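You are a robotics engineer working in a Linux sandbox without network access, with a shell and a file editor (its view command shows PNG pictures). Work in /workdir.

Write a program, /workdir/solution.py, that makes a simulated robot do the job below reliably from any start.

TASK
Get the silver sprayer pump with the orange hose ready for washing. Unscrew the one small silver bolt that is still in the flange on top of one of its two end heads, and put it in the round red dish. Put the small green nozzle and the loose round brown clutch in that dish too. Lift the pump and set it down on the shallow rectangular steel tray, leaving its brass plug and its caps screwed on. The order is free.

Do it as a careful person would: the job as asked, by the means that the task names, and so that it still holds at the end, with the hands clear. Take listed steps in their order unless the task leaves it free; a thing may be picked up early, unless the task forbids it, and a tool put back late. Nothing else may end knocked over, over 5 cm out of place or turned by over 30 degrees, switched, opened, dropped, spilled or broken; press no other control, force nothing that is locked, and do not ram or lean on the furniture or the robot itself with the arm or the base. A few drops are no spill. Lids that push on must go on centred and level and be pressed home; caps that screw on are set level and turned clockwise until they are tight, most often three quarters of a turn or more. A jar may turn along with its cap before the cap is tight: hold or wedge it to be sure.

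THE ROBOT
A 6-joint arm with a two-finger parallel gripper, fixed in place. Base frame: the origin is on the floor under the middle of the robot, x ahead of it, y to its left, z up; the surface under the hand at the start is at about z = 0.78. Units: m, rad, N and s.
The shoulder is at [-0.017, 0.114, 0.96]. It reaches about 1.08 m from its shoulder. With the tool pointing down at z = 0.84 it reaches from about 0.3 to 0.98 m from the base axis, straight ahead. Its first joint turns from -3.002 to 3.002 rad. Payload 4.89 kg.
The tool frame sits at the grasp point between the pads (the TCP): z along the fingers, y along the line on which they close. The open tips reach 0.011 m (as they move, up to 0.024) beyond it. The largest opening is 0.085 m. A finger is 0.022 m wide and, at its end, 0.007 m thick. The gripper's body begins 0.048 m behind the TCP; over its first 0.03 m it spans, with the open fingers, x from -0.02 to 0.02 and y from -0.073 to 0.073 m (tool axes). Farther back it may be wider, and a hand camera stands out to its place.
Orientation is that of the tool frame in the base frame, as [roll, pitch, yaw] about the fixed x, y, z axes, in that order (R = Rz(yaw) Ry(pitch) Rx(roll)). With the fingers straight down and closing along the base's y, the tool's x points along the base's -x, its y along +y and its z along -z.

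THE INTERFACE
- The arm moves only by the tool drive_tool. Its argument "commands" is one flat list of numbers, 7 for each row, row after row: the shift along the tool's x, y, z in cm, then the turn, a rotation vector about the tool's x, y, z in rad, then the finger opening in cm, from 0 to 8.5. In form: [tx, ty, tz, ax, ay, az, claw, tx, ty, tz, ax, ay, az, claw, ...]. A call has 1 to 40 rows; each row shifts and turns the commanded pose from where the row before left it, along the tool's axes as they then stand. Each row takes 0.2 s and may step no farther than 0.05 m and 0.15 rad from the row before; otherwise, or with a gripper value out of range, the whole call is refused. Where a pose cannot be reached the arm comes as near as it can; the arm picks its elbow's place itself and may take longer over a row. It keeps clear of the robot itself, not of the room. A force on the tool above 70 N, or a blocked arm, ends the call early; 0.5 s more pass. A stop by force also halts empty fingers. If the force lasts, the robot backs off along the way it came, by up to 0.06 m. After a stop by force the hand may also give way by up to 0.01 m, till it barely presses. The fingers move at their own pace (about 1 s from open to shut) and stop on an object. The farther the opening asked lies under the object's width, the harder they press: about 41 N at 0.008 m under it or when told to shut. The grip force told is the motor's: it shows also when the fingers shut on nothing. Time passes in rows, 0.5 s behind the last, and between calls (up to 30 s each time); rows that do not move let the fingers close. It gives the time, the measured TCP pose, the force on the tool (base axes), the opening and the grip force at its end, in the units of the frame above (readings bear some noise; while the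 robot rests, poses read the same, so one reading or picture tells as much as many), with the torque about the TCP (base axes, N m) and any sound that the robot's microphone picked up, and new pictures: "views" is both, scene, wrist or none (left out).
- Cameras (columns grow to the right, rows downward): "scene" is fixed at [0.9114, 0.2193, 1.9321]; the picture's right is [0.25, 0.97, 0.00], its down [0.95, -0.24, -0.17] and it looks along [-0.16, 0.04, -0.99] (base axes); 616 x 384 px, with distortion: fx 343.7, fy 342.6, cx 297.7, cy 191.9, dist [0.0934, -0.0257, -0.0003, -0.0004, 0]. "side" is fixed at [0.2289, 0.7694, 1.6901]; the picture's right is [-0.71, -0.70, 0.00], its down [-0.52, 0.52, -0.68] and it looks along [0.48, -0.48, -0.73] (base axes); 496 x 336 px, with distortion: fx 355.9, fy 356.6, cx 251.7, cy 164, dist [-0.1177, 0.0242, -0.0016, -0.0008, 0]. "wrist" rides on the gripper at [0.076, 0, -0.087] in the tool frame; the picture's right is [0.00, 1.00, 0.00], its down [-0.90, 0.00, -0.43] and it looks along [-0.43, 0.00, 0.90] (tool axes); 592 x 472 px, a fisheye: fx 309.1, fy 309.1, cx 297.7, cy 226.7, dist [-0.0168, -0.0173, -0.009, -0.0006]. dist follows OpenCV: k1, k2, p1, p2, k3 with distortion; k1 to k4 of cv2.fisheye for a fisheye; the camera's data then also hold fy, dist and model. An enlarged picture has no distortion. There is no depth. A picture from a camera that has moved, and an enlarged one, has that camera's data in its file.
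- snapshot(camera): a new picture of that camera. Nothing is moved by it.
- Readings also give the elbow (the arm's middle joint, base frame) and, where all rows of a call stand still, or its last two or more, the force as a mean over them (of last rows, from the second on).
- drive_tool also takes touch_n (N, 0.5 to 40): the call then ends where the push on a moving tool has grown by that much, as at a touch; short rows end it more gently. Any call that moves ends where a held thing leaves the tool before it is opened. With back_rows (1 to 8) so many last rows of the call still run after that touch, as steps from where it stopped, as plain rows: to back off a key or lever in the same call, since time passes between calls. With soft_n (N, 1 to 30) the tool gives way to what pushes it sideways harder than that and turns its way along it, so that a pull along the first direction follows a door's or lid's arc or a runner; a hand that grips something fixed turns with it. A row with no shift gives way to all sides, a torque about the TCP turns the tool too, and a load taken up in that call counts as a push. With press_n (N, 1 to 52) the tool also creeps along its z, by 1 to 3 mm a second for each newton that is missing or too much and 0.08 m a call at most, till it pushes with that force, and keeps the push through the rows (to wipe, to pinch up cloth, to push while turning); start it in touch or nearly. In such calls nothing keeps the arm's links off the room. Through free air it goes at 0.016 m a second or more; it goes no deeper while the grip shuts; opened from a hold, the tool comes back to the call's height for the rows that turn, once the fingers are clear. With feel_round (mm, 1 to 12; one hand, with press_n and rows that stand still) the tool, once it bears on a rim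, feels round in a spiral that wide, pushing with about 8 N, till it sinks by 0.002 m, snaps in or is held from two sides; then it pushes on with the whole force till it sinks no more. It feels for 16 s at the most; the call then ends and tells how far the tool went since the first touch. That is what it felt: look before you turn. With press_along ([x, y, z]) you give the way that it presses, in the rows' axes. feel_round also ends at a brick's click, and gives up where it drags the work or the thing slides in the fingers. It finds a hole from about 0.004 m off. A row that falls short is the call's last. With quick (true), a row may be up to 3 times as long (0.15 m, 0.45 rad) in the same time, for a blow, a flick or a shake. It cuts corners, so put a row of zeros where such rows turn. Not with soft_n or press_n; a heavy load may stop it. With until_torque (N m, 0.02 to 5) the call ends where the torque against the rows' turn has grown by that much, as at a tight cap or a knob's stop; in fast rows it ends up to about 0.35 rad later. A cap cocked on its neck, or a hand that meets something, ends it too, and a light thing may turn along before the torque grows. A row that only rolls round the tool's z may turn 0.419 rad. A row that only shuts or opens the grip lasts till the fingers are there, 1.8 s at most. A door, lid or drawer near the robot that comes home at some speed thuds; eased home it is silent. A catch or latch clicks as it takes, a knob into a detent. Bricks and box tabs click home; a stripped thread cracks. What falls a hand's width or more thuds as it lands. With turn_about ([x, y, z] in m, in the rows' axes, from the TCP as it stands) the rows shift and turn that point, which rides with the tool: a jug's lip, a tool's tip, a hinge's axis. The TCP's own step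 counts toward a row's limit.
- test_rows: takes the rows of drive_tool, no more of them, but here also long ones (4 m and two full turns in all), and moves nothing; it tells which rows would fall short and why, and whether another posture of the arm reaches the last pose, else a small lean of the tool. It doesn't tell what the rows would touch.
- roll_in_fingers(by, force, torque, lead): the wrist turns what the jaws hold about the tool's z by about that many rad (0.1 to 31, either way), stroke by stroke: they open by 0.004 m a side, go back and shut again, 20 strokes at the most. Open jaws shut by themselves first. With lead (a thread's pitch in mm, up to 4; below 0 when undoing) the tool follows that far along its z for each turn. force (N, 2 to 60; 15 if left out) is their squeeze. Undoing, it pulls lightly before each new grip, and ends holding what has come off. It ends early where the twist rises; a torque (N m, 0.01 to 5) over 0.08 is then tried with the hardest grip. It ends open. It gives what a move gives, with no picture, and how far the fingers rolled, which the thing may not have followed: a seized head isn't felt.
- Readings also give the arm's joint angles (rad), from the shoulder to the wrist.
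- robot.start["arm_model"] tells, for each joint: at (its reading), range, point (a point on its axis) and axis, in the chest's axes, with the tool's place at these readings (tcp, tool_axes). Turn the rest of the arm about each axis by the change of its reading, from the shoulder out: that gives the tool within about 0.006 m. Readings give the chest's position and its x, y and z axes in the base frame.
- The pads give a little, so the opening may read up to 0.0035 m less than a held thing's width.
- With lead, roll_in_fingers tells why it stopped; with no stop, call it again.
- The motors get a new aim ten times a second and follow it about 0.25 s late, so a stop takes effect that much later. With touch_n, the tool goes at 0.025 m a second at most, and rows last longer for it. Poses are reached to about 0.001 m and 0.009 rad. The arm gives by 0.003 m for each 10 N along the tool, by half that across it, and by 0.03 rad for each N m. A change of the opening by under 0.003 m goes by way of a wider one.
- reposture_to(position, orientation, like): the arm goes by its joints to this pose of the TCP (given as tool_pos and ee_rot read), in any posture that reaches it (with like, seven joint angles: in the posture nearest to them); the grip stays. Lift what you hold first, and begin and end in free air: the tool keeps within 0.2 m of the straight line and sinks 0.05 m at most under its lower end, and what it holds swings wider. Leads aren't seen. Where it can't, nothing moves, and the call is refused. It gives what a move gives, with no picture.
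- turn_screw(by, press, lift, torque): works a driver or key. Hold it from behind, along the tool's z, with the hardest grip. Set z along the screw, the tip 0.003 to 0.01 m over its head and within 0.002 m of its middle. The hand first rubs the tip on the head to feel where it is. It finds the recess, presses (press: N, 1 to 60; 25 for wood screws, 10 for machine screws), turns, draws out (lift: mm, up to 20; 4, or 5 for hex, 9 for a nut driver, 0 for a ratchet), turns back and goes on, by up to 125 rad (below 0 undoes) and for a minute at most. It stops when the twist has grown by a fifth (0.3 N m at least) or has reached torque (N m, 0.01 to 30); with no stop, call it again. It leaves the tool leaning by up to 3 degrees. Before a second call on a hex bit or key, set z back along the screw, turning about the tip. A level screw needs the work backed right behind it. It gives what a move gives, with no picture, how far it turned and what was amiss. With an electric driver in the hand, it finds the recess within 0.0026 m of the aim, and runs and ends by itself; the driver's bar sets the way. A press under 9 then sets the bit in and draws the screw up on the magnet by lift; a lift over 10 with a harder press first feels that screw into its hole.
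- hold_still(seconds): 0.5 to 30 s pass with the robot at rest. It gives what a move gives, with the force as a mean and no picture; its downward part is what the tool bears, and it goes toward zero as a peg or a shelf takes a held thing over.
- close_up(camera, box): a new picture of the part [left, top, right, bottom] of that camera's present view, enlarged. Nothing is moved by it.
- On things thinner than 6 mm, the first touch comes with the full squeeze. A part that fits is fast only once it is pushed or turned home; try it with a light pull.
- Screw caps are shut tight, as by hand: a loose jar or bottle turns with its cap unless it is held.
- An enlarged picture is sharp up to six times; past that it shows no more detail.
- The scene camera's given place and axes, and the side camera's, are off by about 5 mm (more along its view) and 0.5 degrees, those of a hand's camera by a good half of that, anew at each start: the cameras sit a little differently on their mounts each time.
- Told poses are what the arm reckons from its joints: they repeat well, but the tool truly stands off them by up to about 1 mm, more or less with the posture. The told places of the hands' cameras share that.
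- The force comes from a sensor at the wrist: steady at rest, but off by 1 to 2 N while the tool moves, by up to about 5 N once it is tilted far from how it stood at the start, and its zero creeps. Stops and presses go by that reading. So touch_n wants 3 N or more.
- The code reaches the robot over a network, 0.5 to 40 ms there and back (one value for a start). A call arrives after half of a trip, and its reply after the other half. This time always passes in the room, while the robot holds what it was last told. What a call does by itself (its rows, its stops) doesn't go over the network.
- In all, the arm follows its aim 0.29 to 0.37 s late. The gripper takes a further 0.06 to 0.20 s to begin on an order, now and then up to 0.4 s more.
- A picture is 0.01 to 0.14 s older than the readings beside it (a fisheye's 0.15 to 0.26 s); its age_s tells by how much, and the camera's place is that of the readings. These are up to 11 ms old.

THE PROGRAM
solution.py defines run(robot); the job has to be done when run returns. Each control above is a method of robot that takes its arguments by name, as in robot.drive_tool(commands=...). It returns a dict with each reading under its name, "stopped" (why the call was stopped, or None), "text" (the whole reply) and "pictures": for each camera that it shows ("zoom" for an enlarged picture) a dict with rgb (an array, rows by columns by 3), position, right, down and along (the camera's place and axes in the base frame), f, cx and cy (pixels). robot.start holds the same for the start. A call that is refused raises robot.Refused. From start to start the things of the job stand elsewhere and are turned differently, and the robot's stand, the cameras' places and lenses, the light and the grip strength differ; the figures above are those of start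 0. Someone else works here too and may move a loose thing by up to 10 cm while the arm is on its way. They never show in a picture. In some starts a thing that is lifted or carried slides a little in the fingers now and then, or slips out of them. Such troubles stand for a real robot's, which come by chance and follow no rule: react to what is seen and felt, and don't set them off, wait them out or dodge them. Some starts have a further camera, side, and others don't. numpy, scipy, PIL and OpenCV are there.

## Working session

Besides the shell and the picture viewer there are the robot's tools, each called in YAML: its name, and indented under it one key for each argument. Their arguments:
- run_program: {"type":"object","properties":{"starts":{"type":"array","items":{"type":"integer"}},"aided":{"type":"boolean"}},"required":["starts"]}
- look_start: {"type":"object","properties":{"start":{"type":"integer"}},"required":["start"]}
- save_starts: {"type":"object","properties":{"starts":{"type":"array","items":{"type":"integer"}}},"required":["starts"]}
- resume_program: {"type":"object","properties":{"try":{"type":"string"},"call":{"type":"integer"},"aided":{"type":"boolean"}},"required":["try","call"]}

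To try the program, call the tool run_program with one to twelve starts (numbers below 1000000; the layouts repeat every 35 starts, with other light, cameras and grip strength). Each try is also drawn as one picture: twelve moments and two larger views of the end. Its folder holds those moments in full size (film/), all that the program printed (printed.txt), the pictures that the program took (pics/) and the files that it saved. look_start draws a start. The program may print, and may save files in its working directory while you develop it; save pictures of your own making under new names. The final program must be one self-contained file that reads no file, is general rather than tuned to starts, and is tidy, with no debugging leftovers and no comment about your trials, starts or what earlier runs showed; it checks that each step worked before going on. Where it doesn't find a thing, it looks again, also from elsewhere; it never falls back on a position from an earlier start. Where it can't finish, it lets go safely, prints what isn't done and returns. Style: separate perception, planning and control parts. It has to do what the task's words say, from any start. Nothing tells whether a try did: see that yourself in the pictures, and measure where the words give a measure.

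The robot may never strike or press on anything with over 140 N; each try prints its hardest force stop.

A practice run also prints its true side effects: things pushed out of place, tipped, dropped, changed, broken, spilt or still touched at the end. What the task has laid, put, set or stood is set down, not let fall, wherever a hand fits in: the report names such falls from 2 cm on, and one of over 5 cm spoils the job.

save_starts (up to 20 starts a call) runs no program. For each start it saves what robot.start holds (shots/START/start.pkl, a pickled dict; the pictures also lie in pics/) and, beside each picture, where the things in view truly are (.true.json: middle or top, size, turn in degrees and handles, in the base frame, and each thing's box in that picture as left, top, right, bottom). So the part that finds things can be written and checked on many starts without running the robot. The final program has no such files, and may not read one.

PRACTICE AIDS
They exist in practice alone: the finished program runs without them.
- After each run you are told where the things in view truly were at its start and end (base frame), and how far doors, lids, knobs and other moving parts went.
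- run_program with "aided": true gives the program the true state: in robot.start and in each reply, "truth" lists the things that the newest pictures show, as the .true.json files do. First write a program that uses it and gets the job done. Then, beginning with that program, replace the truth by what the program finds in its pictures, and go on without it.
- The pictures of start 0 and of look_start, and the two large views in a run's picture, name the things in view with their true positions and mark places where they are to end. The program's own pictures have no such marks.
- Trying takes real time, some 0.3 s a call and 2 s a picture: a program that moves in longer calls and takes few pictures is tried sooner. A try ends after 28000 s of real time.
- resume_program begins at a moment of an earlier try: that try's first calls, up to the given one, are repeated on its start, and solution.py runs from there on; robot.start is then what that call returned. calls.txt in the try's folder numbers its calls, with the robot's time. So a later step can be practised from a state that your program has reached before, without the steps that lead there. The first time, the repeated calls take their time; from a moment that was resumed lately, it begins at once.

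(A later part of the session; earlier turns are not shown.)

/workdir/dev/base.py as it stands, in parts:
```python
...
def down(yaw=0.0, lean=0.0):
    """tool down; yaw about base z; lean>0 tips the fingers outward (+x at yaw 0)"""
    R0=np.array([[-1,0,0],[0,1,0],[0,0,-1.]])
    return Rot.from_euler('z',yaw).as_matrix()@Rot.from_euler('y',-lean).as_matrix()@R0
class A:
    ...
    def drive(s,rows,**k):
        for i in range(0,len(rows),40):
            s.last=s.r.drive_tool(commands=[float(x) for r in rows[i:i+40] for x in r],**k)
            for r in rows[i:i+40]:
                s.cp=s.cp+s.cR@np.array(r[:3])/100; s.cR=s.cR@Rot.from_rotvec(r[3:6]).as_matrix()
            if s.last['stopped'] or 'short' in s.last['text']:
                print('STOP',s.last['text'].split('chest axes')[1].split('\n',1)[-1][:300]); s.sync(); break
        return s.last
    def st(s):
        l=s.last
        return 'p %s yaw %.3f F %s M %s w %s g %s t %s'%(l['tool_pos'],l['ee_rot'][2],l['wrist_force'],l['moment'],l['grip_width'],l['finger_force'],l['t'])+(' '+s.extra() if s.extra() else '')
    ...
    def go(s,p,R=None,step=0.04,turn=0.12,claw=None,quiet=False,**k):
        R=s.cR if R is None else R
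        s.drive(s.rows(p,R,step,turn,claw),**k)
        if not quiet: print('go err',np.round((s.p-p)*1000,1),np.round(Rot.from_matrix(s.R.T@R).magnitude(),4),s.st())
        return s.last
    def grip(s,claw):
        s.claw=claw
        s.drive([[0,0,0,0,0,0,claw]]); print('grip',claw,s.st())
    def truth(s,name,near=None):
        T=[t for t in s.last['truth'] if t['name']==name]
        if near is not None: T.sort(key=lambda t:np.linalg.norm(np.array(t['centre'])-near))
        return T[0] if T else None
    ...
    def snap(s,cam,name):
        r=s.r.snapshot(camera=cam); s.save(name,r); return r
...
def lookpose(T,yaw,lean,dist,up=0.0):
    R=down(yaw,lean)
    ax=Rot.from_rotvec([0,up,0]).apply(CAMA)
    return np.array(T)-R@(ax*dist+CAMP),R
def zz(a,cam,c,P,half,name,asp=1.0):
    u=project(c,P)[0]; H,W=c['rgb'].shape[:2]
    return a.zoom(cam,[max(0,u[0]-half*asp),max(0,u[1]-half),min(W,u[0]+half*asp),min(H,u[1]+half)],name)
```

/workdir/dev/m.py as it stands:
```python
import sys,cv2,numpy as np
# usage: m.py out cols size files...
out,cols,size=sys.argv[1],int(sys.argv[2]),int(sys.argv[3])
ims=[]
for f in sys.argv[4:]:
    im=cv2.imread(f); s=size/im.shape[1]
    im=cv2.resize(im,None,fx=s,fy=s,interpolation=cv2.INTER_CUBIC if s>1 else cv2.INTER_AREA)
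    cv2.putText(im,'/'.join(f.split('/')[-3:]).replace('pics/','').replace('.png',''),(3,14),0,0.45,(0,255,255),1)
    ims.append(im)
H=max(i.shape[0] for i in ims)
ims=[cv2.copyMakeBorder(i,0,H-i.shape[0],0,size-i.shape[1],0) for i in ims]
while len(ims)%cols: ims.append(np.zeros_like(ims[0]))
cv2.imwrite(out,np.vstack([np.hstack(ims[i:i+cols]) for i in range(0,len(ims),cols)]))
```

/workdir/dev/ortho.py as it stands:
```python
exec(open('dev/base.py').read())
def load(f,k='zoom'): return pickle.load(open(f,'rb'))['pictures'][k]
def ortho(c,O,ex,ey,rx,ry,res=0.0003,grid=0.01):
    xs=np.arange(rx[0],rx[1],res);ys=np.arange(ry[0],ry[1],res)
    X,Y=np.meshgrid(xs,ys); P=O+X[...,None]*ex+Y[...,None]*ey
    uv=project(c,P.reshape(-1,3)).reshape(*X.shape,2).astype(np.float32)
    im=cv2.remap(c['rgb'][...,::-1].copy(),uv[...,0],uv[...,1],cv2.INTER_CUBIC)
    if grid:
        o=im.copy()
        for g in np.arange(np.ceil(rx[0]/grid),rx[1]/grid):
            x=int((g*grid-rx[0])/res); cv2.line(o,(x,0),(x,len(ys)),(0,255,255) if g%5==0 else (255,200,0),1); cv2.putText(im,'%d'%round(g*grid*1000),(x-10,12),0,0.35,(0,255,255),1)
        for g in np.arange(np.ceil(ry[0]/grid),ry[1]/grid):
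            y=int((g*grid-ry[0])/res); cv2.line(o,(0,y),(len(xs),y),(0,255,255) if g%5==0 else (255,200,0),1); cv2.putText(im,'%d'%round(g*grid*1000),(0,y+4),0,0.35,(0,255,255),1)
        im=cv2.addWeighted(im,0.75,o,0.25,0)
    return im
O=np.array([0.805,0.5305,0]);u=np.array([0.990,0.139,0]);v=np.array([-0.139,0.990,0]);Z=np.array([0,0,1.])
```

resume_program:
  try: "010_start0"
  call: 19
  aided: true

```text
start 0: the program ran to its end; ended at 105 s after 39 calls; force stops 0; side effects: pump was dropped, not set down; picture: runs/011_start0/film.png
truly, at the start (base frame, m): red tank lid middle [0.989, 0.058, 0.794], turned 54.0 degrees; sprayer pump middle [0.77, 0.525, 0.825], turned -82.0 degrees; steel parts tray middle [0.45, 0.28, 0.791], turned -90.0 degrees; loose clutch middle [0.646, 0.37, 0.785], turned -90.0 degrees; short T-spanner middle [0.544, 0.56, 0.786], turned 18.0 degrees; clutch drum middle [0.693, 0.514, 0.825], turned to 0.0 degrees (shut 0.0, open 360.0); clutch rotor middle [0.425, 0.725, 0.84], turned to -0.0 degrees (shut 0.0, open 360.0); stripped engine middle [0.451, 0.747, 0.844], turned -90.0 degrees
truly, at the end (base frame, m): red tank lid middle [0.989, 0.058, 0.794], turned 54.0 degrees; sprayer pump middle [0.425, 0.132, 0.836], turned 8.0 degrees; steel parts tray middle [0.45, 0.281, 0.791], turned -90.0 degrees; loose clutch middle [0.646, 0.37, 0.785], turned -90.0 degrees; head bolt middle [0.536, 0.202, 0.872], turned 8.0 degrees; drain plug middle [0.417, 0.179, 0.882], turned 8.0 degrees; grease cup middle [0.519, 0.137, 0.844], turned -172.0 degrees; oil cap middle [0.412, 0.218, 0.85], turned 8.0 degrees; grease cup middle [0.333, 0.11, 0.841], turned -172.0 degrees; small screwdriver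 middle [0.595, 0.099, 0.786], turned 162.0 degrees; 4.5 mm T-handle hex key middle [0.666, 0.018, 0.785], turned -80.0 degrees; blue rag middle [0.72, 0.117, 0.793]; long T-spanner middle [0.702, 0.036, 0.796], turned 16.0 degrees
truly, parts that move: clutch drum turns from 0 (shut) to 360 (open) degrees: 0 at the start, -4.9 to 0 on the way, -4.9 at the end; clutch rotor turns from 0 (shut) to 360 (open) degrees: -0 at the start, -0 to -0 on the way, 0 at the end
1] -90.0 0
STOP stopped in row 12: the force on the tool changed by as much as was asked; the commanded pose now lies on the row's line, as far along as the tool got
1.57 0.006 0 p [0.4502, 0.286, 0.8745] yaw -1.567 F [-0.4, 0.0, -22.3] M [0.14, 0.01, -0.01] w 0.0788 g 39.9 t 73 pump [0.449, 0.27, 0.837] 0.0 9 [0.778, 0.896] tray [0.45, 0.28, 0.791] -90.0 0
STOP stopped in row 14: the force on the tool changed by as much as was asked; the commanded pose now lies on the row's line, as far along as the tool got
1.57 0.012 0 p [0.4499, 0.2926, 0.8742] yaw -1.576 F [-0.8, -0.2, -21.8] M [0.17, -0.06, 0.0] w 0.0788 g 39.7 t 7 pump [0.449, 0.276, 0.836] -1.0 9 [0.778, 0.895] tray [0.45, 0.28, 0.791] -90.0 0
STOP stopped in row 14: the force on the tool changed by as much as was asked; the commanded pose now lies on the row's line, as far along as the tool got
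1.57 0.018 0 p [0.4503, 0.2977, 0.8733] yaw -1.567 F [-0.2, -0.1, -21.7] M [0.14, 0.01, 0.0] w 0.0788 g 39.3 t 84 pump [0.449, 0.282, 0.836] 0.0 8 [0.777, 0.894] tray [0.45, 0.28, 0.791] -90.0 0
STOP stopped in row 14: the force on the tool changed by as much as was asked; the commanded pose now lies on the row's line, as far along as the tool got
1.57 0.024 0 p [0.45, 0.3039, 0.8728] yaw -1.576 F [0.3, -0.4, -21.8] M [0.05, 0.05, 0.01] w 0.0788 g 39.5 t 89.5 pump [0.449, 0.288, 0.835] -1.0 8 [0.778, 0.892] tray [0.45, 0.281, 0.791] -90.0 0
STOP stopped in row 13: the force on the tool changed by as much as was asked; the commanded pose now lies on the row's line, as far along as the tool got
1.57 0.012 0.008 p [0.442, 0.2919, 0.8737] yaw -1.567 F [-0.3, 0.0, -21.3] M [0.07, -0.01, 0.02] w 0.0788 g 39.2 t 94 pump [0.441, 0.276, 0.836] 0.0 8 [0.778, 0.894] tray [0.45, 0.281, 0.791] -90.0 0
STOP stopped in row 13: the force on the tool changed by as much as was asked; the commanded pose now lies on the row's line, as far along as the tool got
1.57 0.012 -0.008 p [0.4579, 0.292, 0.8744] yaw -1.576 F [-1.2, 0.2, -22.6] M [0.1, -0.09, 0.0] w 0.0788 g 39.4 t 99.9 pump [0.457, 0.276, 0.837] -1.0 8 [0.779, 0.894] tray [0.45, 0.281, 0.791] -90.0 0
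STOP heard: thud, thud, thud
stopped in row 14: the held thing left the tool; the commanded pose is now the measured one
go err [ 1.4 -0.1 10.4] 0.0035 p [0.5014, 0.1999, 1.1604] yaw -1.569 F [-0.4, 1.0, -0.8] M [-0.13, -0.06, -0.01] w 0.0397 g 1.2 t 105.0 heard: thud, thud, thud | stopped in row 14: the held thing left the tool; the commanded pose is now the measured one
```

```bash
cd /workdir; D=$(ls -d runs/* | tail -1); grep -v STOP $D/printed.txt | cut -c1-260 | head -6; ls $D/pics
```

```text
0 0 0 p [0.451, 0.2804, 0.8729] yaw 3.140 F [-0.4, 0.1, -21.6] M [0.03, -0.09, 0.0] w 0.0788 g 39.7 t 39.0 pump [0.439, 0.281, 0.838] -90.0 0 [0.792, 0.883] tray [0.45, 0.28, 0.791] -90.0 0
0 0.005 0 p [0.4545, 0.2801, 0.8737] yaw 3.140 F [-0.3, -0.6, -22.2] M [0.12, -0.11, 0.01] w 0.0788 g 40.5 t 4 pump [0.442, 0.281, 0.838] -90.0 0 [0.793, 0.883] tray [0.45, 0.28, 0.791] -90.0 0
0 0.025 0 p [0.4751, 0.2802, 0.8781] yaw 3.140 F [0.0, -0.2, -21.8] M [0.02, -0.1, -0.01] w 0.0788 g 40.5 t 49 pump [0.462, 0.281, 0.843] -91.0 1 [0.796, 0.889] tray [0.45, 0.28, 0.791] -90.0 0
0 0.035 0 p [0.4852, 0.2795, 0.8791] yaw -3.136 F [0.2, -0.1, -21.2] M [0.02, -0.09, 0.0] w 0.0788 g 39.9 t 54 pump [0.472, 0.28, 0.844] -90.0 2 [0.795, 0.892] tray [0.45, 0.28, 0.791] -90.0 0
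0 -0.015 0 p [0.4342, 0.28, 0.8714] yaw 3.138 F [0.2, -0.4, -21.9] M [0.12, -0.04, -0.01] w 0.0788 g 40.2 t 59. pump [0.421, 0.281, 0.836] -91.0 3 [0.787, 0.886] tray [0.45, 0.28, 0.791] -90.0 0
1.57 0 0 p [0.4506, 0.2801, 0.8676] yaw -1.567 F [0.4, 0.1, -22.2] M [0.06, 0.08, 0.0] w 0.0788 g 39.9 t 68.3 pump [0.45, 0.265, 0.832] 0.0 6 [0.779, 0.886] tray [0.45, 0.28, 0.791] -90.0 0
075_side.json
075_side.png
076_zoom.json
076_zoom.png
```

```bash
cd /workdir; cat > dev/e8.py <<'E'
Z=np.array([0,0,1.])
def run(robot):
    a=A(robot); a.claw=0
    def tr():
        p=a.truth('sprayer pump');t=a.truth('steel parts tray')
        return 'pump %s %s %s %s tray %s %s %s'%(p['centre'],p['yaw'],p['tilt'],p['foot_top_z'],t['centre'],t['yaw'],t['tilt'])
    C=np.array([0.45,0.28,0])
    yaw,du,dv=np.pi/2,0.010,0
    R=down(yaw); u=-R[:,0]; v=R[:,1]
    P=C+u*du+v*dv
    a.go(P+Z*0.895,R,step=0.02,quiet=True)
    for i in range(16):
        a.drive([[0,0,0.15,0,0,0,0]]*2+[[0,0,0,0,0,0,0]]*2); print(a.st()[:100],tr())
        if a.last['wrist_force'][2]>-2: break
    a.grip(8.5); a.go(a.cp+Z*0.08); print(tr())
    for T,yaw,lean in [([0.45,0.28,0.80],np.pi/2,1.0),([0.45,0.28,0.80],np.pi+0.3,0.7)]:
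        p,R=lookpose(T,yaw,lean,0.34,0.2)
        a.go([a.cp[0],a.cp[1],1.02]); a.go([p[0],p[1],1.02],R); a.go(p,R)
        c=a.snap('wrist','s')['pictures']['wrist']; zz(a,'wrist',c,T,130,'z')
E
cat dev/base.py dev/e8.py > solution.py
```

```text
(no output)
```

resume_program:
  try: "010_start0"
  call: 19
  aided: true

```text
start 0: the program ran to its end; ended at 72 s after 26 calls; force stops 0; side effects: none; picture: runs/012_start0/film.png
truly, at the start (base frame, m): red tank lid middle [0.989, 0.058, 0.794], turned 54.0 degrees; sprayer pump middle [0.77, 0.525, 0.825], turned -82.0 degrees; steel parts tray middle [0.45, 0.28, 0.791], turned -90.0 degrees; loose clutch middle [0.646, 0.37, 0.785], turned -90.0 degrees; short T-spanner middle [0.544, 0.56, 0.786], turned 18.0 degrees; clutch drum middle [0.693, 0.514, 0.825], turned to 0.0 degrees (shut 0.0, open 360.0); clutch rotor middle [0.425, 0.725, 0.84], turned to -0.0 degrees (shut 0.0, open 360.0); stripped engine middle [0.451, 0.747, 0.844], turned -90.0 degrees
truly, at the end (base frame, m): green nozzle middle [0.644, 0.41, 0.784], turned -158.0 degrees; red tank lid middle [0.989, 0.058, 0.794], turned 54.0 degrees; sprayer pump middle [0.45, 0.277, 0.827], turned 0.0 degrees; steel parts tray middle [0.45, 0.28, 0.791], turned -90.0 degrees; loose clutch middle [0.646, 0.37, 0.785], turned -90.0 degrees; head bolt middle [0.571, 0.334, 0.854], turned 0.0 degrees; grease cup middle [0.544, 0.269, 0.835], turned 180.0 degrees; drain plug middle [0.45, 0.331, 0.866], turned 0.0 degrees; oil cap middle [0.451, 0.365, 0.829], turned 0.0 degrees; clutch drum middle [0.449, 0.2, 0.829], turned to -0.1 degrees (shut 0.0, open 360.0); 10 mm spanner middle [0.729, 0.382, 0.783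], turned -92.0 degrees; grease cup middle [0.356, 0.27, 0.835], turned 180.0 degrees; small screwdriver middle [0.595, 0.099, 0.786], turned 162.0 degrees; blue rag middle [0.72, 0.117, 0.793]; short T-spanner middle [0.544, 0.56, 0.786], turned 18.0 degrees; 4.5 mm T-handle hex key middle [0.666, 0.018, 0.785], turned -80.0 degrees
truly, parts that move: clutch drum turns from 0 (shut) to 360 (open) degrees: 0 at the start, -0.1 to 0 on the way, -0.1 at the end; clutch rotor turns from 0 (shut) to 360 (open) degrees: -0 at the start, -0 to -0 on the way, -0 at the end
 yaw -1.572 F [-0.1, -0.4, -21.1] M [0.11, 0.04, 0.01] w 0.0788 g 40.5 t 4 pump [0.45, 0.278, 0.838] 0.0 0 [0.792, 0.885] tray [0.45, 0.28, 0.791] -90.0 0
p [0.4506, 0.2901, 0.8705] yaw -1.572 F [0.0, 0.1, -21.9] M [0.03, 0.05, -0.01] w 0.0788 g 39.6 t 50 pump [0.45, 0.278, 0.835] 0.0 0 [0.789, 0.881] tray [0.45, 0.28, 0.791] -90.0 0
p [0.4509, 0.2904, 0.8676] yaw -1.572 F [-1.0, 0.2, -22.2] M [0.01, -0.09, 0.01] w 0.0788 g 39.7 t 5 pump [0.451, 0.278, 0.832] 0.0 0 [0.786, 0.879] tray [0.45, 0.28, 0.791] -90.0 0
p [0.4509, 0.2895, 0.8646] yaw -1.572 F [0.7, 0.4, -22.3] M [-0.02, 0.16, 0.01] w 0.0788 g 40.0 t 53 pump [0.451, 0.277, 0.829] 0.0 0 [0.783, 0.875] tray [0.45, 0.28, 0.791] -90.0 0
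p [0.4511, 0.2897, 0.8623] yaw -1.571 F [0.2, 2.1, -18.8] M [-0.17, 0.09, 0.07] w 0.0788 g 39.8 t 54 pump [0.451, 0.277, 0.827] 0.0 1 [0.779, 0.875] tray [0.45, 0.28, 0.791] -90.0 0
p [0.4512, 0.2897, 0.8622] yaw -1.571 F [-0.3, 0.1, -10.1] M [-0.15, 0.07, 0.08] w 0.0788 g 39.8 t 5 pump [0.451, 0.277, 0.827] 0.0 1 [0.78, 0.874] tray [0.45, 0.28, 0.791] -90.0 0
p [0.4511, 0.2898, 0.8621] yaw -1.571 F [1.9, -1.3, -1.9] M [-0.16, 0.16, 0.07] w 0.0788 g 40.7 t 57 pump [0.451, 0.277, 0.827] 0.0 1 [0.779, 0.874] tray [0.45, 0.28, 0.791] -90.0 0
grip 8.5 p [0.4504, 0.2901, 0.8627] yaw -1.571 F [0.1, -0.6, -0.3] M [0.08, 0.02, -0.01] w 0.0853 g 0.1 t 59.8
go err [ 0.1 -0.2  0.2] 0.0066 p [0.4501, 0.2898, 0.9362] yaw -1.571 F [-0.2, 0.4, -0.6] M [-0.05, -0.02, 0.0] w 0.0853 g 0.1 t 60.9
pump [0.45, 0.277, 0.827] 0.0 1 [0.78, 0.874] tray [0.45, 0.28, 0.791] -90.0 0
go err [-1.1 -0.5  0.1] 0.0066 p [0.4489, 0.2895, 1.0201] yaw -1.571 F [0.0, 0.2, 0.0] M [-0.02, 0.0, -0.01] w 0.0853 g 0.1 t 62.2
go err [-0.8 -0.8 -1.2] 0.0104 p [0.4492, 0.0714, 1.0188] yaw -1.559 F [-1.2, -0.3, -1.0] M [0.11, -0.23, -0.16] w 0.0853 g 0.1 t 64.8
go err [-0.3 -0.8 -0.9] 0.0084 p [0.4497, 0.0714, 0.9251] yaw -1.560 F [-1.6, -0.4, -0.9] M [0.12, -0.28, -0.21] w 0.0853 g 0.1 t 66.1
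go err [-1.1 -0.7 -1.3] 0.0074 p [0.4489, 0.0715, 1.0187] yaw -1.560 F [-1.1, 0.5, -1.4] M [0.13, -0.23, -0.16] w 0.0853 g 0.0 t 67.5
STOP : [[1.0, 0.0001, 0.0], [-0.0001, 1.0, 0.0], [0.0, 0.0, 1.0]]
go err [-10.4 -15.5   0.9] 0.1257 p [0.5937, 0.3122, 1.0209] yaw 0.174 F [-0.2, -0.2, -1.4] M [-0.01, 0.04, 0.0] w 0.0853 g 0.0 t 71.4
STOP : [[1.0, 0.0, 0.0], [0.0, 1.0, 0.0], [0.0, 0.0, 1.0]]
go err [ -8.  -10.2  29. ] 0.1107 p [0.5961, 0.3175, 1.0108] yaw 0.181 F [-1.0, -0.1, -1.7] M [-0.01, -0.02, 0.04] w 0.0853 g 0.1 t 72.4
```

```bash
cd /workdir; D=$(ls -d runs/* | tail -1); grep -v STOP $D/printed.txt | cut -c1-200 | head -8; python3 dev/m.py v/a.png 2 600 $D/pics/*zoom.png
```

```text
p [0.4508, 0.2903, 0.8916] yaw -1.572 F [-0.5, 0.1, -22.0] M [0.03, 0.0, 0.0] w 0.0788 g 40.4 t 39.5 pump [0.45, 0.278, 0.856] 0.0 0 [0.81, 0.903] tray [0.45, 0.28, 0.791] -90.0 0
p [0.4506, 0.2895, 0.8883] yaw -1.572 F [-0.1, 0.7, -22.6] M [-0.05, 0.04, 0.02] w 0.0788 g 39.7 t 4 pump [0.45, 0.277, 0.853] 0.0 0 [0.807, 0.899] tray [0.45, 0.28, 0.791] -90.0 0
p [0.4507, 0.2895, 0.8857] yaw -1.572 F [0.0, 0.0, -21.9] M [0.06, 0.07, 0.02] w 0.0788 g 40.5 t 42. pump [0.451, 0.277, 0.85] 0.0 0 [0.804, 0.896] tray [0.45, 0.28, 0.791] -90.0 0
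p [0.4509, 0.2896, 0.883] yaw -1.572 F [0.0, -0.1, -22.6] M [0.06, 0.05, 0.01] w 0.0788 g 39.9 t 44. pump [0.451, 0.277, 0.847] 0.0 0 [0.801, 0.894] tray [0.45, 0.28, 0.791] -90.0 0
p [0.4507, 0.2899, 0.8802] yaw -1.572 F [-0.5, 0.6, -22.1] M [-0.05, -0.01, 0.01] w 0.0788 g 40.1 t  pump [0.451, 0.277, 0.845] 0.0 0 [0.798, 0.891] tray [0.45, 0.28, 0.791] -90.0 0
p [0.4507, 0.2903, 0.8766] yaw -1.572 F [0.1, 0.2, -21.6] M [0.02, 0.07, 0.01] w 0.0788 g 40.1 t 47. pump [0.45, 0.278, 0.841] 0.0 0 [0.795, 0.887] tray [0.45, 0.28, 0.791] -90.0 0
p [0.4508, 0.2904, 0.8737] yaw -1.572 F [-0.1, -0.4, -21.1] M [0.11, 0.04, 0.01] w 0.0788 g 40.5 t 4 pump [0.45, 0.278, 0.838] 0.0 0 [0.792, 0.885] tray [0.45, 0.28, 0.791] -90.0 0
p [0.4506, 0.2901, 0.8705] yaw -1.572 F [0.0, 0.1, -21.9] M [0.03, 0.05, -0.01] w 0.0788 g 39.6 t 50 pump [0.45, 0.278, 0.835] 0.0 0 [0.789, 0.881] tray [0.45, 0.28, 0.791] -90.0 0
```

View /workdir/v/a.png

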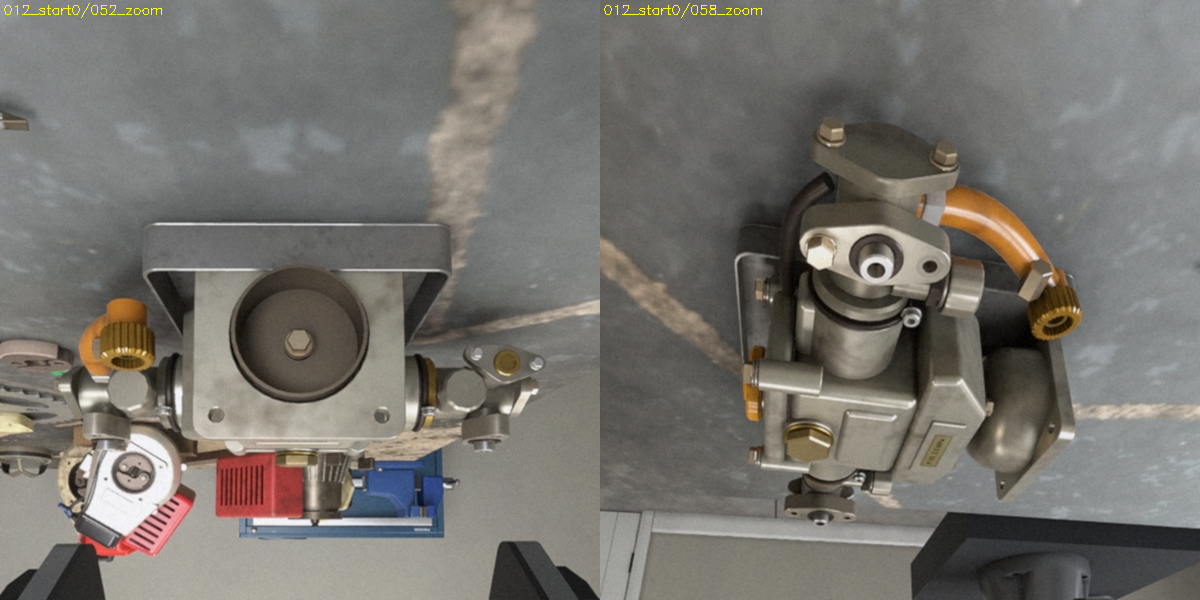

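```bash
cd /workdir; python3 - <<'E'
exec(open('/workdir/dev/ortho.py').read())
import json,glob
C=np.array([0.989,0.058,0.788]);X=np.array([1.,0,0]);Y=np.array([0,1.,0])
a=ortho(load('runs/003_start0/w5z.pkl'),C,Y,X,(-0.09,0.09),(-0.09,0.09),res=0.00022)
b=ortho(load('runs/003_start0/z_dish.pkl'),C,Y,X,(-0.09,0.09),(-0.09,0.09),res=0.00022)
cv2.imwrite('v/a.png',np.hstack([a,b]))
E
cat > dev/e9.py <<'E'
Z=np.array([0,0,1.])
def run(robot):
    a=A(robot)
    D=np.array(a.truth('red tank lid')['centre']); D[2]=0
    a.go(D+[-0.02,0,0.95],down(0),claw=0)
    a.go(D+[-0.03,0,0.86],down(0))
    r=a.snap('wrist','s')
    for t in r['truth']:
        if np.linalg.norm(np.array(t['centre'][:2])-D[:2])<0.09: print(t['name'],np.round((np.array(t['centre'])-D)*1000),t['size'],t['yaw'],t['tilt'],t['foot_top_z'])
    for rr in [0.035,0.05,0.058,0.064]:
        ang=np.radians(177+54+130)
        e=np.array([np.cos(ang),np.sin(ang),0])
        R=down(ang+np.pi/2) if np.cos(ang+np.pi/2)>0 else down(ang-np.pi/2)
        a.go(D+e*rr+Z*0.85,R,quiet=True);a.go(D+e*rr+Z*0.835,R,quiet=True)
        a.drive([[0,0,0.1,0,0,0,0]]*35,touch_n=3); print(rr,a.p[2]-0.0242)
        a.go(D+e*rr+Z*0.85,R,quiet=True)
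E
cat dev/base.py dev/e9.py > solution.py
```

```text
(no output)
```

View /workdir/v/a.png

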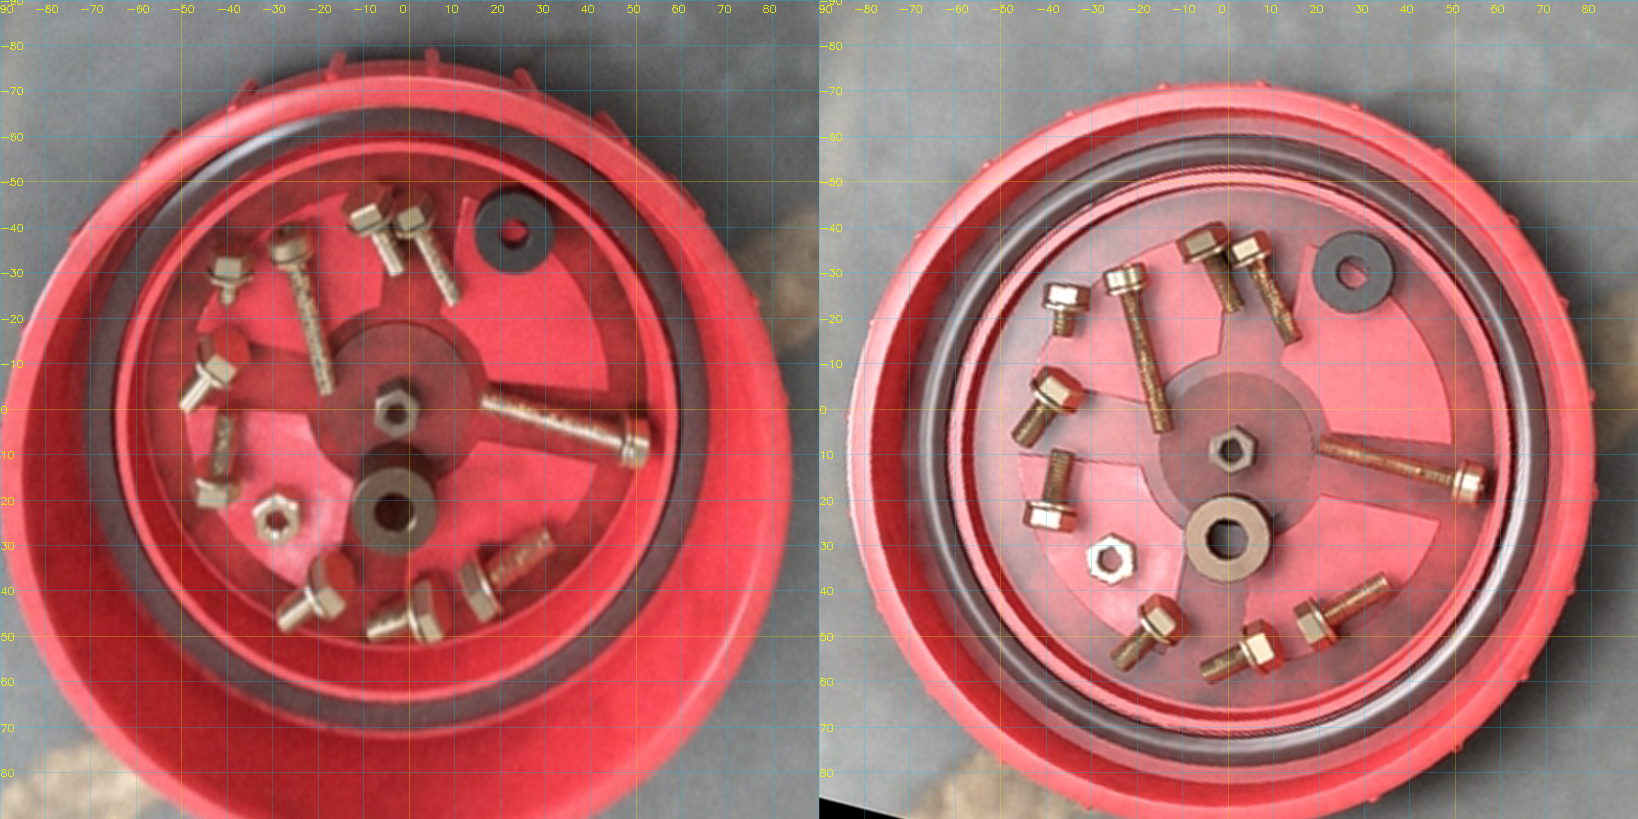

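run_program:
  starts: [2]
  aided: true

```text
start 2: the program ran to its end; ended at 36 s after 19 calls; force stops 0; side effects: none; picture: runs/013_start2/film.png
truly, at the start (base frame, m): green nozzle middle [0.644, 0.36, 0.784], turned -158.0 degrees; red tank lid middle [0.89, 0.212, 0.794], turned -177.0 degrees; sprayer pump middle [0.77, 0.475, 0.825], turned -82.0 degrees; steel parts tray middle [0.45, 0.23, 0.791], turned -90.0 degrees; loose clutch middle [0.646, 0.32, 0.785], turned -90.0 degrees; small screwdriver middle [0.595, 0.049, 0.786], turned 162.0 degrees; blue rag middle [0.72, 0.067, 0.793]; 4.5 mm T-handle hex key middle [0.666, -0.032, 0.785], turned -80.0 degrees; long T-spanner middle [0.702, -0.014, 0.796], turned 16.0 degrees; 3 mm T-handle hex key middle [0.714, -0.048, 0.787], turned -117.0 degrees; 10 mm spanner middle [0.729, 0.332, 0.783], turned -92.0 degrees; 4 mm T-handle hex key middle [0.794, -0.009, 0.785], turned -86.0 degrees; steel pin middle [0.8, 0.034, 0.789], turned -172.0 degrees; grease cup middle [0.775, 0.381, 0.833], turned 98.0 degrees; 3 mm T-handle hex key middle [0.822, -0.03, 0.787], turned -98.0 degrees; long socket screw middle [0.859, 0.192, 0.788], turned 105.0 degrees
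truly, at the end (base frame, m): green nozzle middle [0.644, 0.36, 0.784], turned -158.0 degrees; red tank lid middle [0.89, 0.212, 0.794], turned -177.0 degrees; sprayer pump middle [0.77, 0.475, 0.825], turned -82.0 degrees; steel parts tray middle [0.45, 0.23, 0.791], turned -90.0 degrees; loose clutch middle [0.646, 0.32, 0.785], turned -90.0 degrees; stubby screw middle [0.938, 0.211, 0.789], turned 33.0 degrees; head bolt middle [0.928, 0.232, 0.789], turned 166.0 degrees; long socket screw middle [0.919, 0.207, 0.788], turned 61.0 degrees; 14 mm hexagon screw middle [0.918, 0.183, 0.788], turned -134.0 degrees; head bolt middle [0.915, 0.243, 0.789], turned -136.0 degrees; 20 mm hexagon screw middle [0.906, 0.179, 0.788], turned 72.0 degrees; thick rusty nut middle [0.89, 0.212, 0.787], turned -177.0 degrees; M6 nut middle [0.896, 0.247, 0.787], turned -167.0 degrees; valve seat middle [0.879, 0.227, 0.789], turned -177.0 degrees; plunger seal middle [0.894, 0.165, 0.787], turned -177.0 degrees; head bolt middle [0.879, 0.256, 0.789], turned 156.0 degrees
go err [-0.1  1.  -0.4] 0.0023 p [0.8699, 0.213, 0.9496] yaw 3.140 F [0.2, 0.2, 0.7] M [-0.04, 0.01, 0.02] w 0.0 g 18.7 t 2.5
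go err [0.1 0.2 0.2] 0.0026 p [0.8601, 0.2122, 0.8602] yaw 3.140 F [0.2, 0.3, 0.5] M [-0.03, 0.01, 0.03] w 0.0 g 18.9 t 3.8
red tank lid [  0.   0. 794.] [0.16, 0.158, 0.028] -177.0 0 [0.78, 0.808]
long M6 bolt [-41.  11. 788.] [0.012, 0.01, 0.021] 171.0 83 [0.78, 0.797]
valve seat [-11.  15. 789.] [0.019, 0.016, 0.009] -177.0 0 [0.784, 0.793]
long socket screw [-31. -20. 788.] [0.01, 0.01, 0.037] 105.0 86 [0.78, 0.795]
head bolt [-29.  34. 789.] [0.012, 0.01, 0.017] 139.0 81 [0.78, 0.797]
head bolt [-11.  44. 789.] [0.012, 0.01, 0.017] 156.0 81 [0.78, 0.797]
M6 nut [  6.  35. 787.] [0.012, 0.01, 0.005] -167.0 0 [0.784, 0.789]
20 mm hexagon screw [ 16. -33. 788.] [0.01, 0.008, 0.025] 72.0 85 [0.78, 0.795]
plunger seal [  4. -47. 787.] [0.018, 0.016, 0.005] -177.0 0 [0.784, 0.789]
head bolt [ 25.  31. 789.] [0.012, 0.01, 0.017] -135.0 81 [0.78, 0.797]
long socket screw [ 29.  -5. 788.] [0.01, 0.01, 0.037] 61.0 86 [0.78, 0.795]
14 mm hexagon screw [ 27. -29. 788.] [0.012, 0.01, 0.019] -134.0 80 [0.779, 0.797]
STOP stopped in row 21: the force on the tool changed by as much as was asked; the commanded pose now lies on the row's line, as far along as the tool got
0.035 0.7928
STOP stopped in row 23: the force on the tool changed by as much as was asked; the commanded pose now lies on the row's line, as far along as the tool got
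0.05 0.7917
STOP stopped in row 23: the force on the tool changed by as much as was asked; the commanded pose now lies on the row's line, as far along as the tool got
0.058 0.7914
STOP stopped in row 14: the force on the tool changed by as much as was asked; the commanded pose now lies on the row's line, as far along as the tool got
0.064 0.8005
STOP : [[1.0, 0.0, 0.0], [0.0, 1.0, 0.0], [0.0, 0.0, 1.0]]
```

```bash
cd /workdir; D=$(ls -d runs/* | tail -1); grep -v STOP $D/printed.txt | cut -c1-200 | head -22
```

```text
go err [-0.1  1.  -0.4] 0.0023 p [0.8699, 0.213, 0.9496] yaw 3.140 F [0.2, 0.2, 0.7] M [-0.04, 0.01, 0.02] w 0.0 g 18.7 t 2.5
go err [0.1 0.2 0.2] 0.0026 p [0.8601, 0.2122, 0.8602] yaw 3.140 F [0.2, 0.3, 0.5] M [-0.03, 0.01, 0.03] w 0.0 g 18.9 t 3.8
red tank lid [  0.   0. 794.] [0.16, 0.158, 0.028] -177.0 0 [0.78, 0.808]
long M6 bolt [-41.  11. 788.] [0.012, 0.01, 0.021] 171.0 83 [0.78, 0.797]
valve seat [-11.  15. 789.] [0.019, 0.016, 0.009] -177.0 0 [0.784, 0.793]
long socket screw [-31. -20. 788.] [0.01, 0.01, 0.037] 105.0 86 [0.78, 0.795]
head bolt [-29.  34. 789.] [0.012, 0.01, 0.017] 139.0 81 [0.78, 0.797]
head bolt [-11.  44. 789.] [0.012, 0.01, 0.017] 156.0 81 [0.78, 0.797]
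M6 nut [  6.  35. 787.] [0.012, 0.01, 0.005] -167.0 0 [0.784, 0.789]
20 mm hexagon screw [ 16. -33. 788.] [0.01, 0.008, 0.025] 72.0 85 [0.78, 0.795]
plunger seal [  4. -47. 787.] [0.018, 0.016, 0.005] -177.0 0 [0.784, 0.789]
head bolt [ 25.  31. 789.] [0.012, 0.01, 0.017] -135.0 81 [0.78, 0.797]
long socket screw [ 29.  -5. 788.] [0.01, 0.01, 0.037] 61.0 86 [0.78, 0.795]
14 mm hexagon screw [ 27. -29. 788.] [0.012, 0.01, 0.019] -134.0 80 [0.779, 0.797]
0.035 0.7928
0.05 0.7917
0.058 0.7914
0.064 0.8005
```

```bash
cd /workdir; cat > dev/e10.py <<'E'
def run(robot):
    a=A(robot)
    a.grip(0); a.last=robot.hold_still(seconds=1); print('GRIP',a.last['finger_force'])
E
cat dev/base.py dev/e10.py > solution.py; python3 - <<'E'
exec(open('/workdir/dev/ortho.py').read())
X=np.array([1.,0,0]);Y=np.array([0,1.,0])
ims=[]
for s,k in [(0,'scene'),(6,'scene'),(0,'side')]:
    ims.append(ortho(load(f'shots/{s}/start.pkl',k),Z*0.965,Y,X,(-0.55,0.05),(0.6,1.2),res=0.001,grid=0.05))
cv2.imwrite('v/a.png',np.hstack(ims))
E
```

```text
(no output)
```

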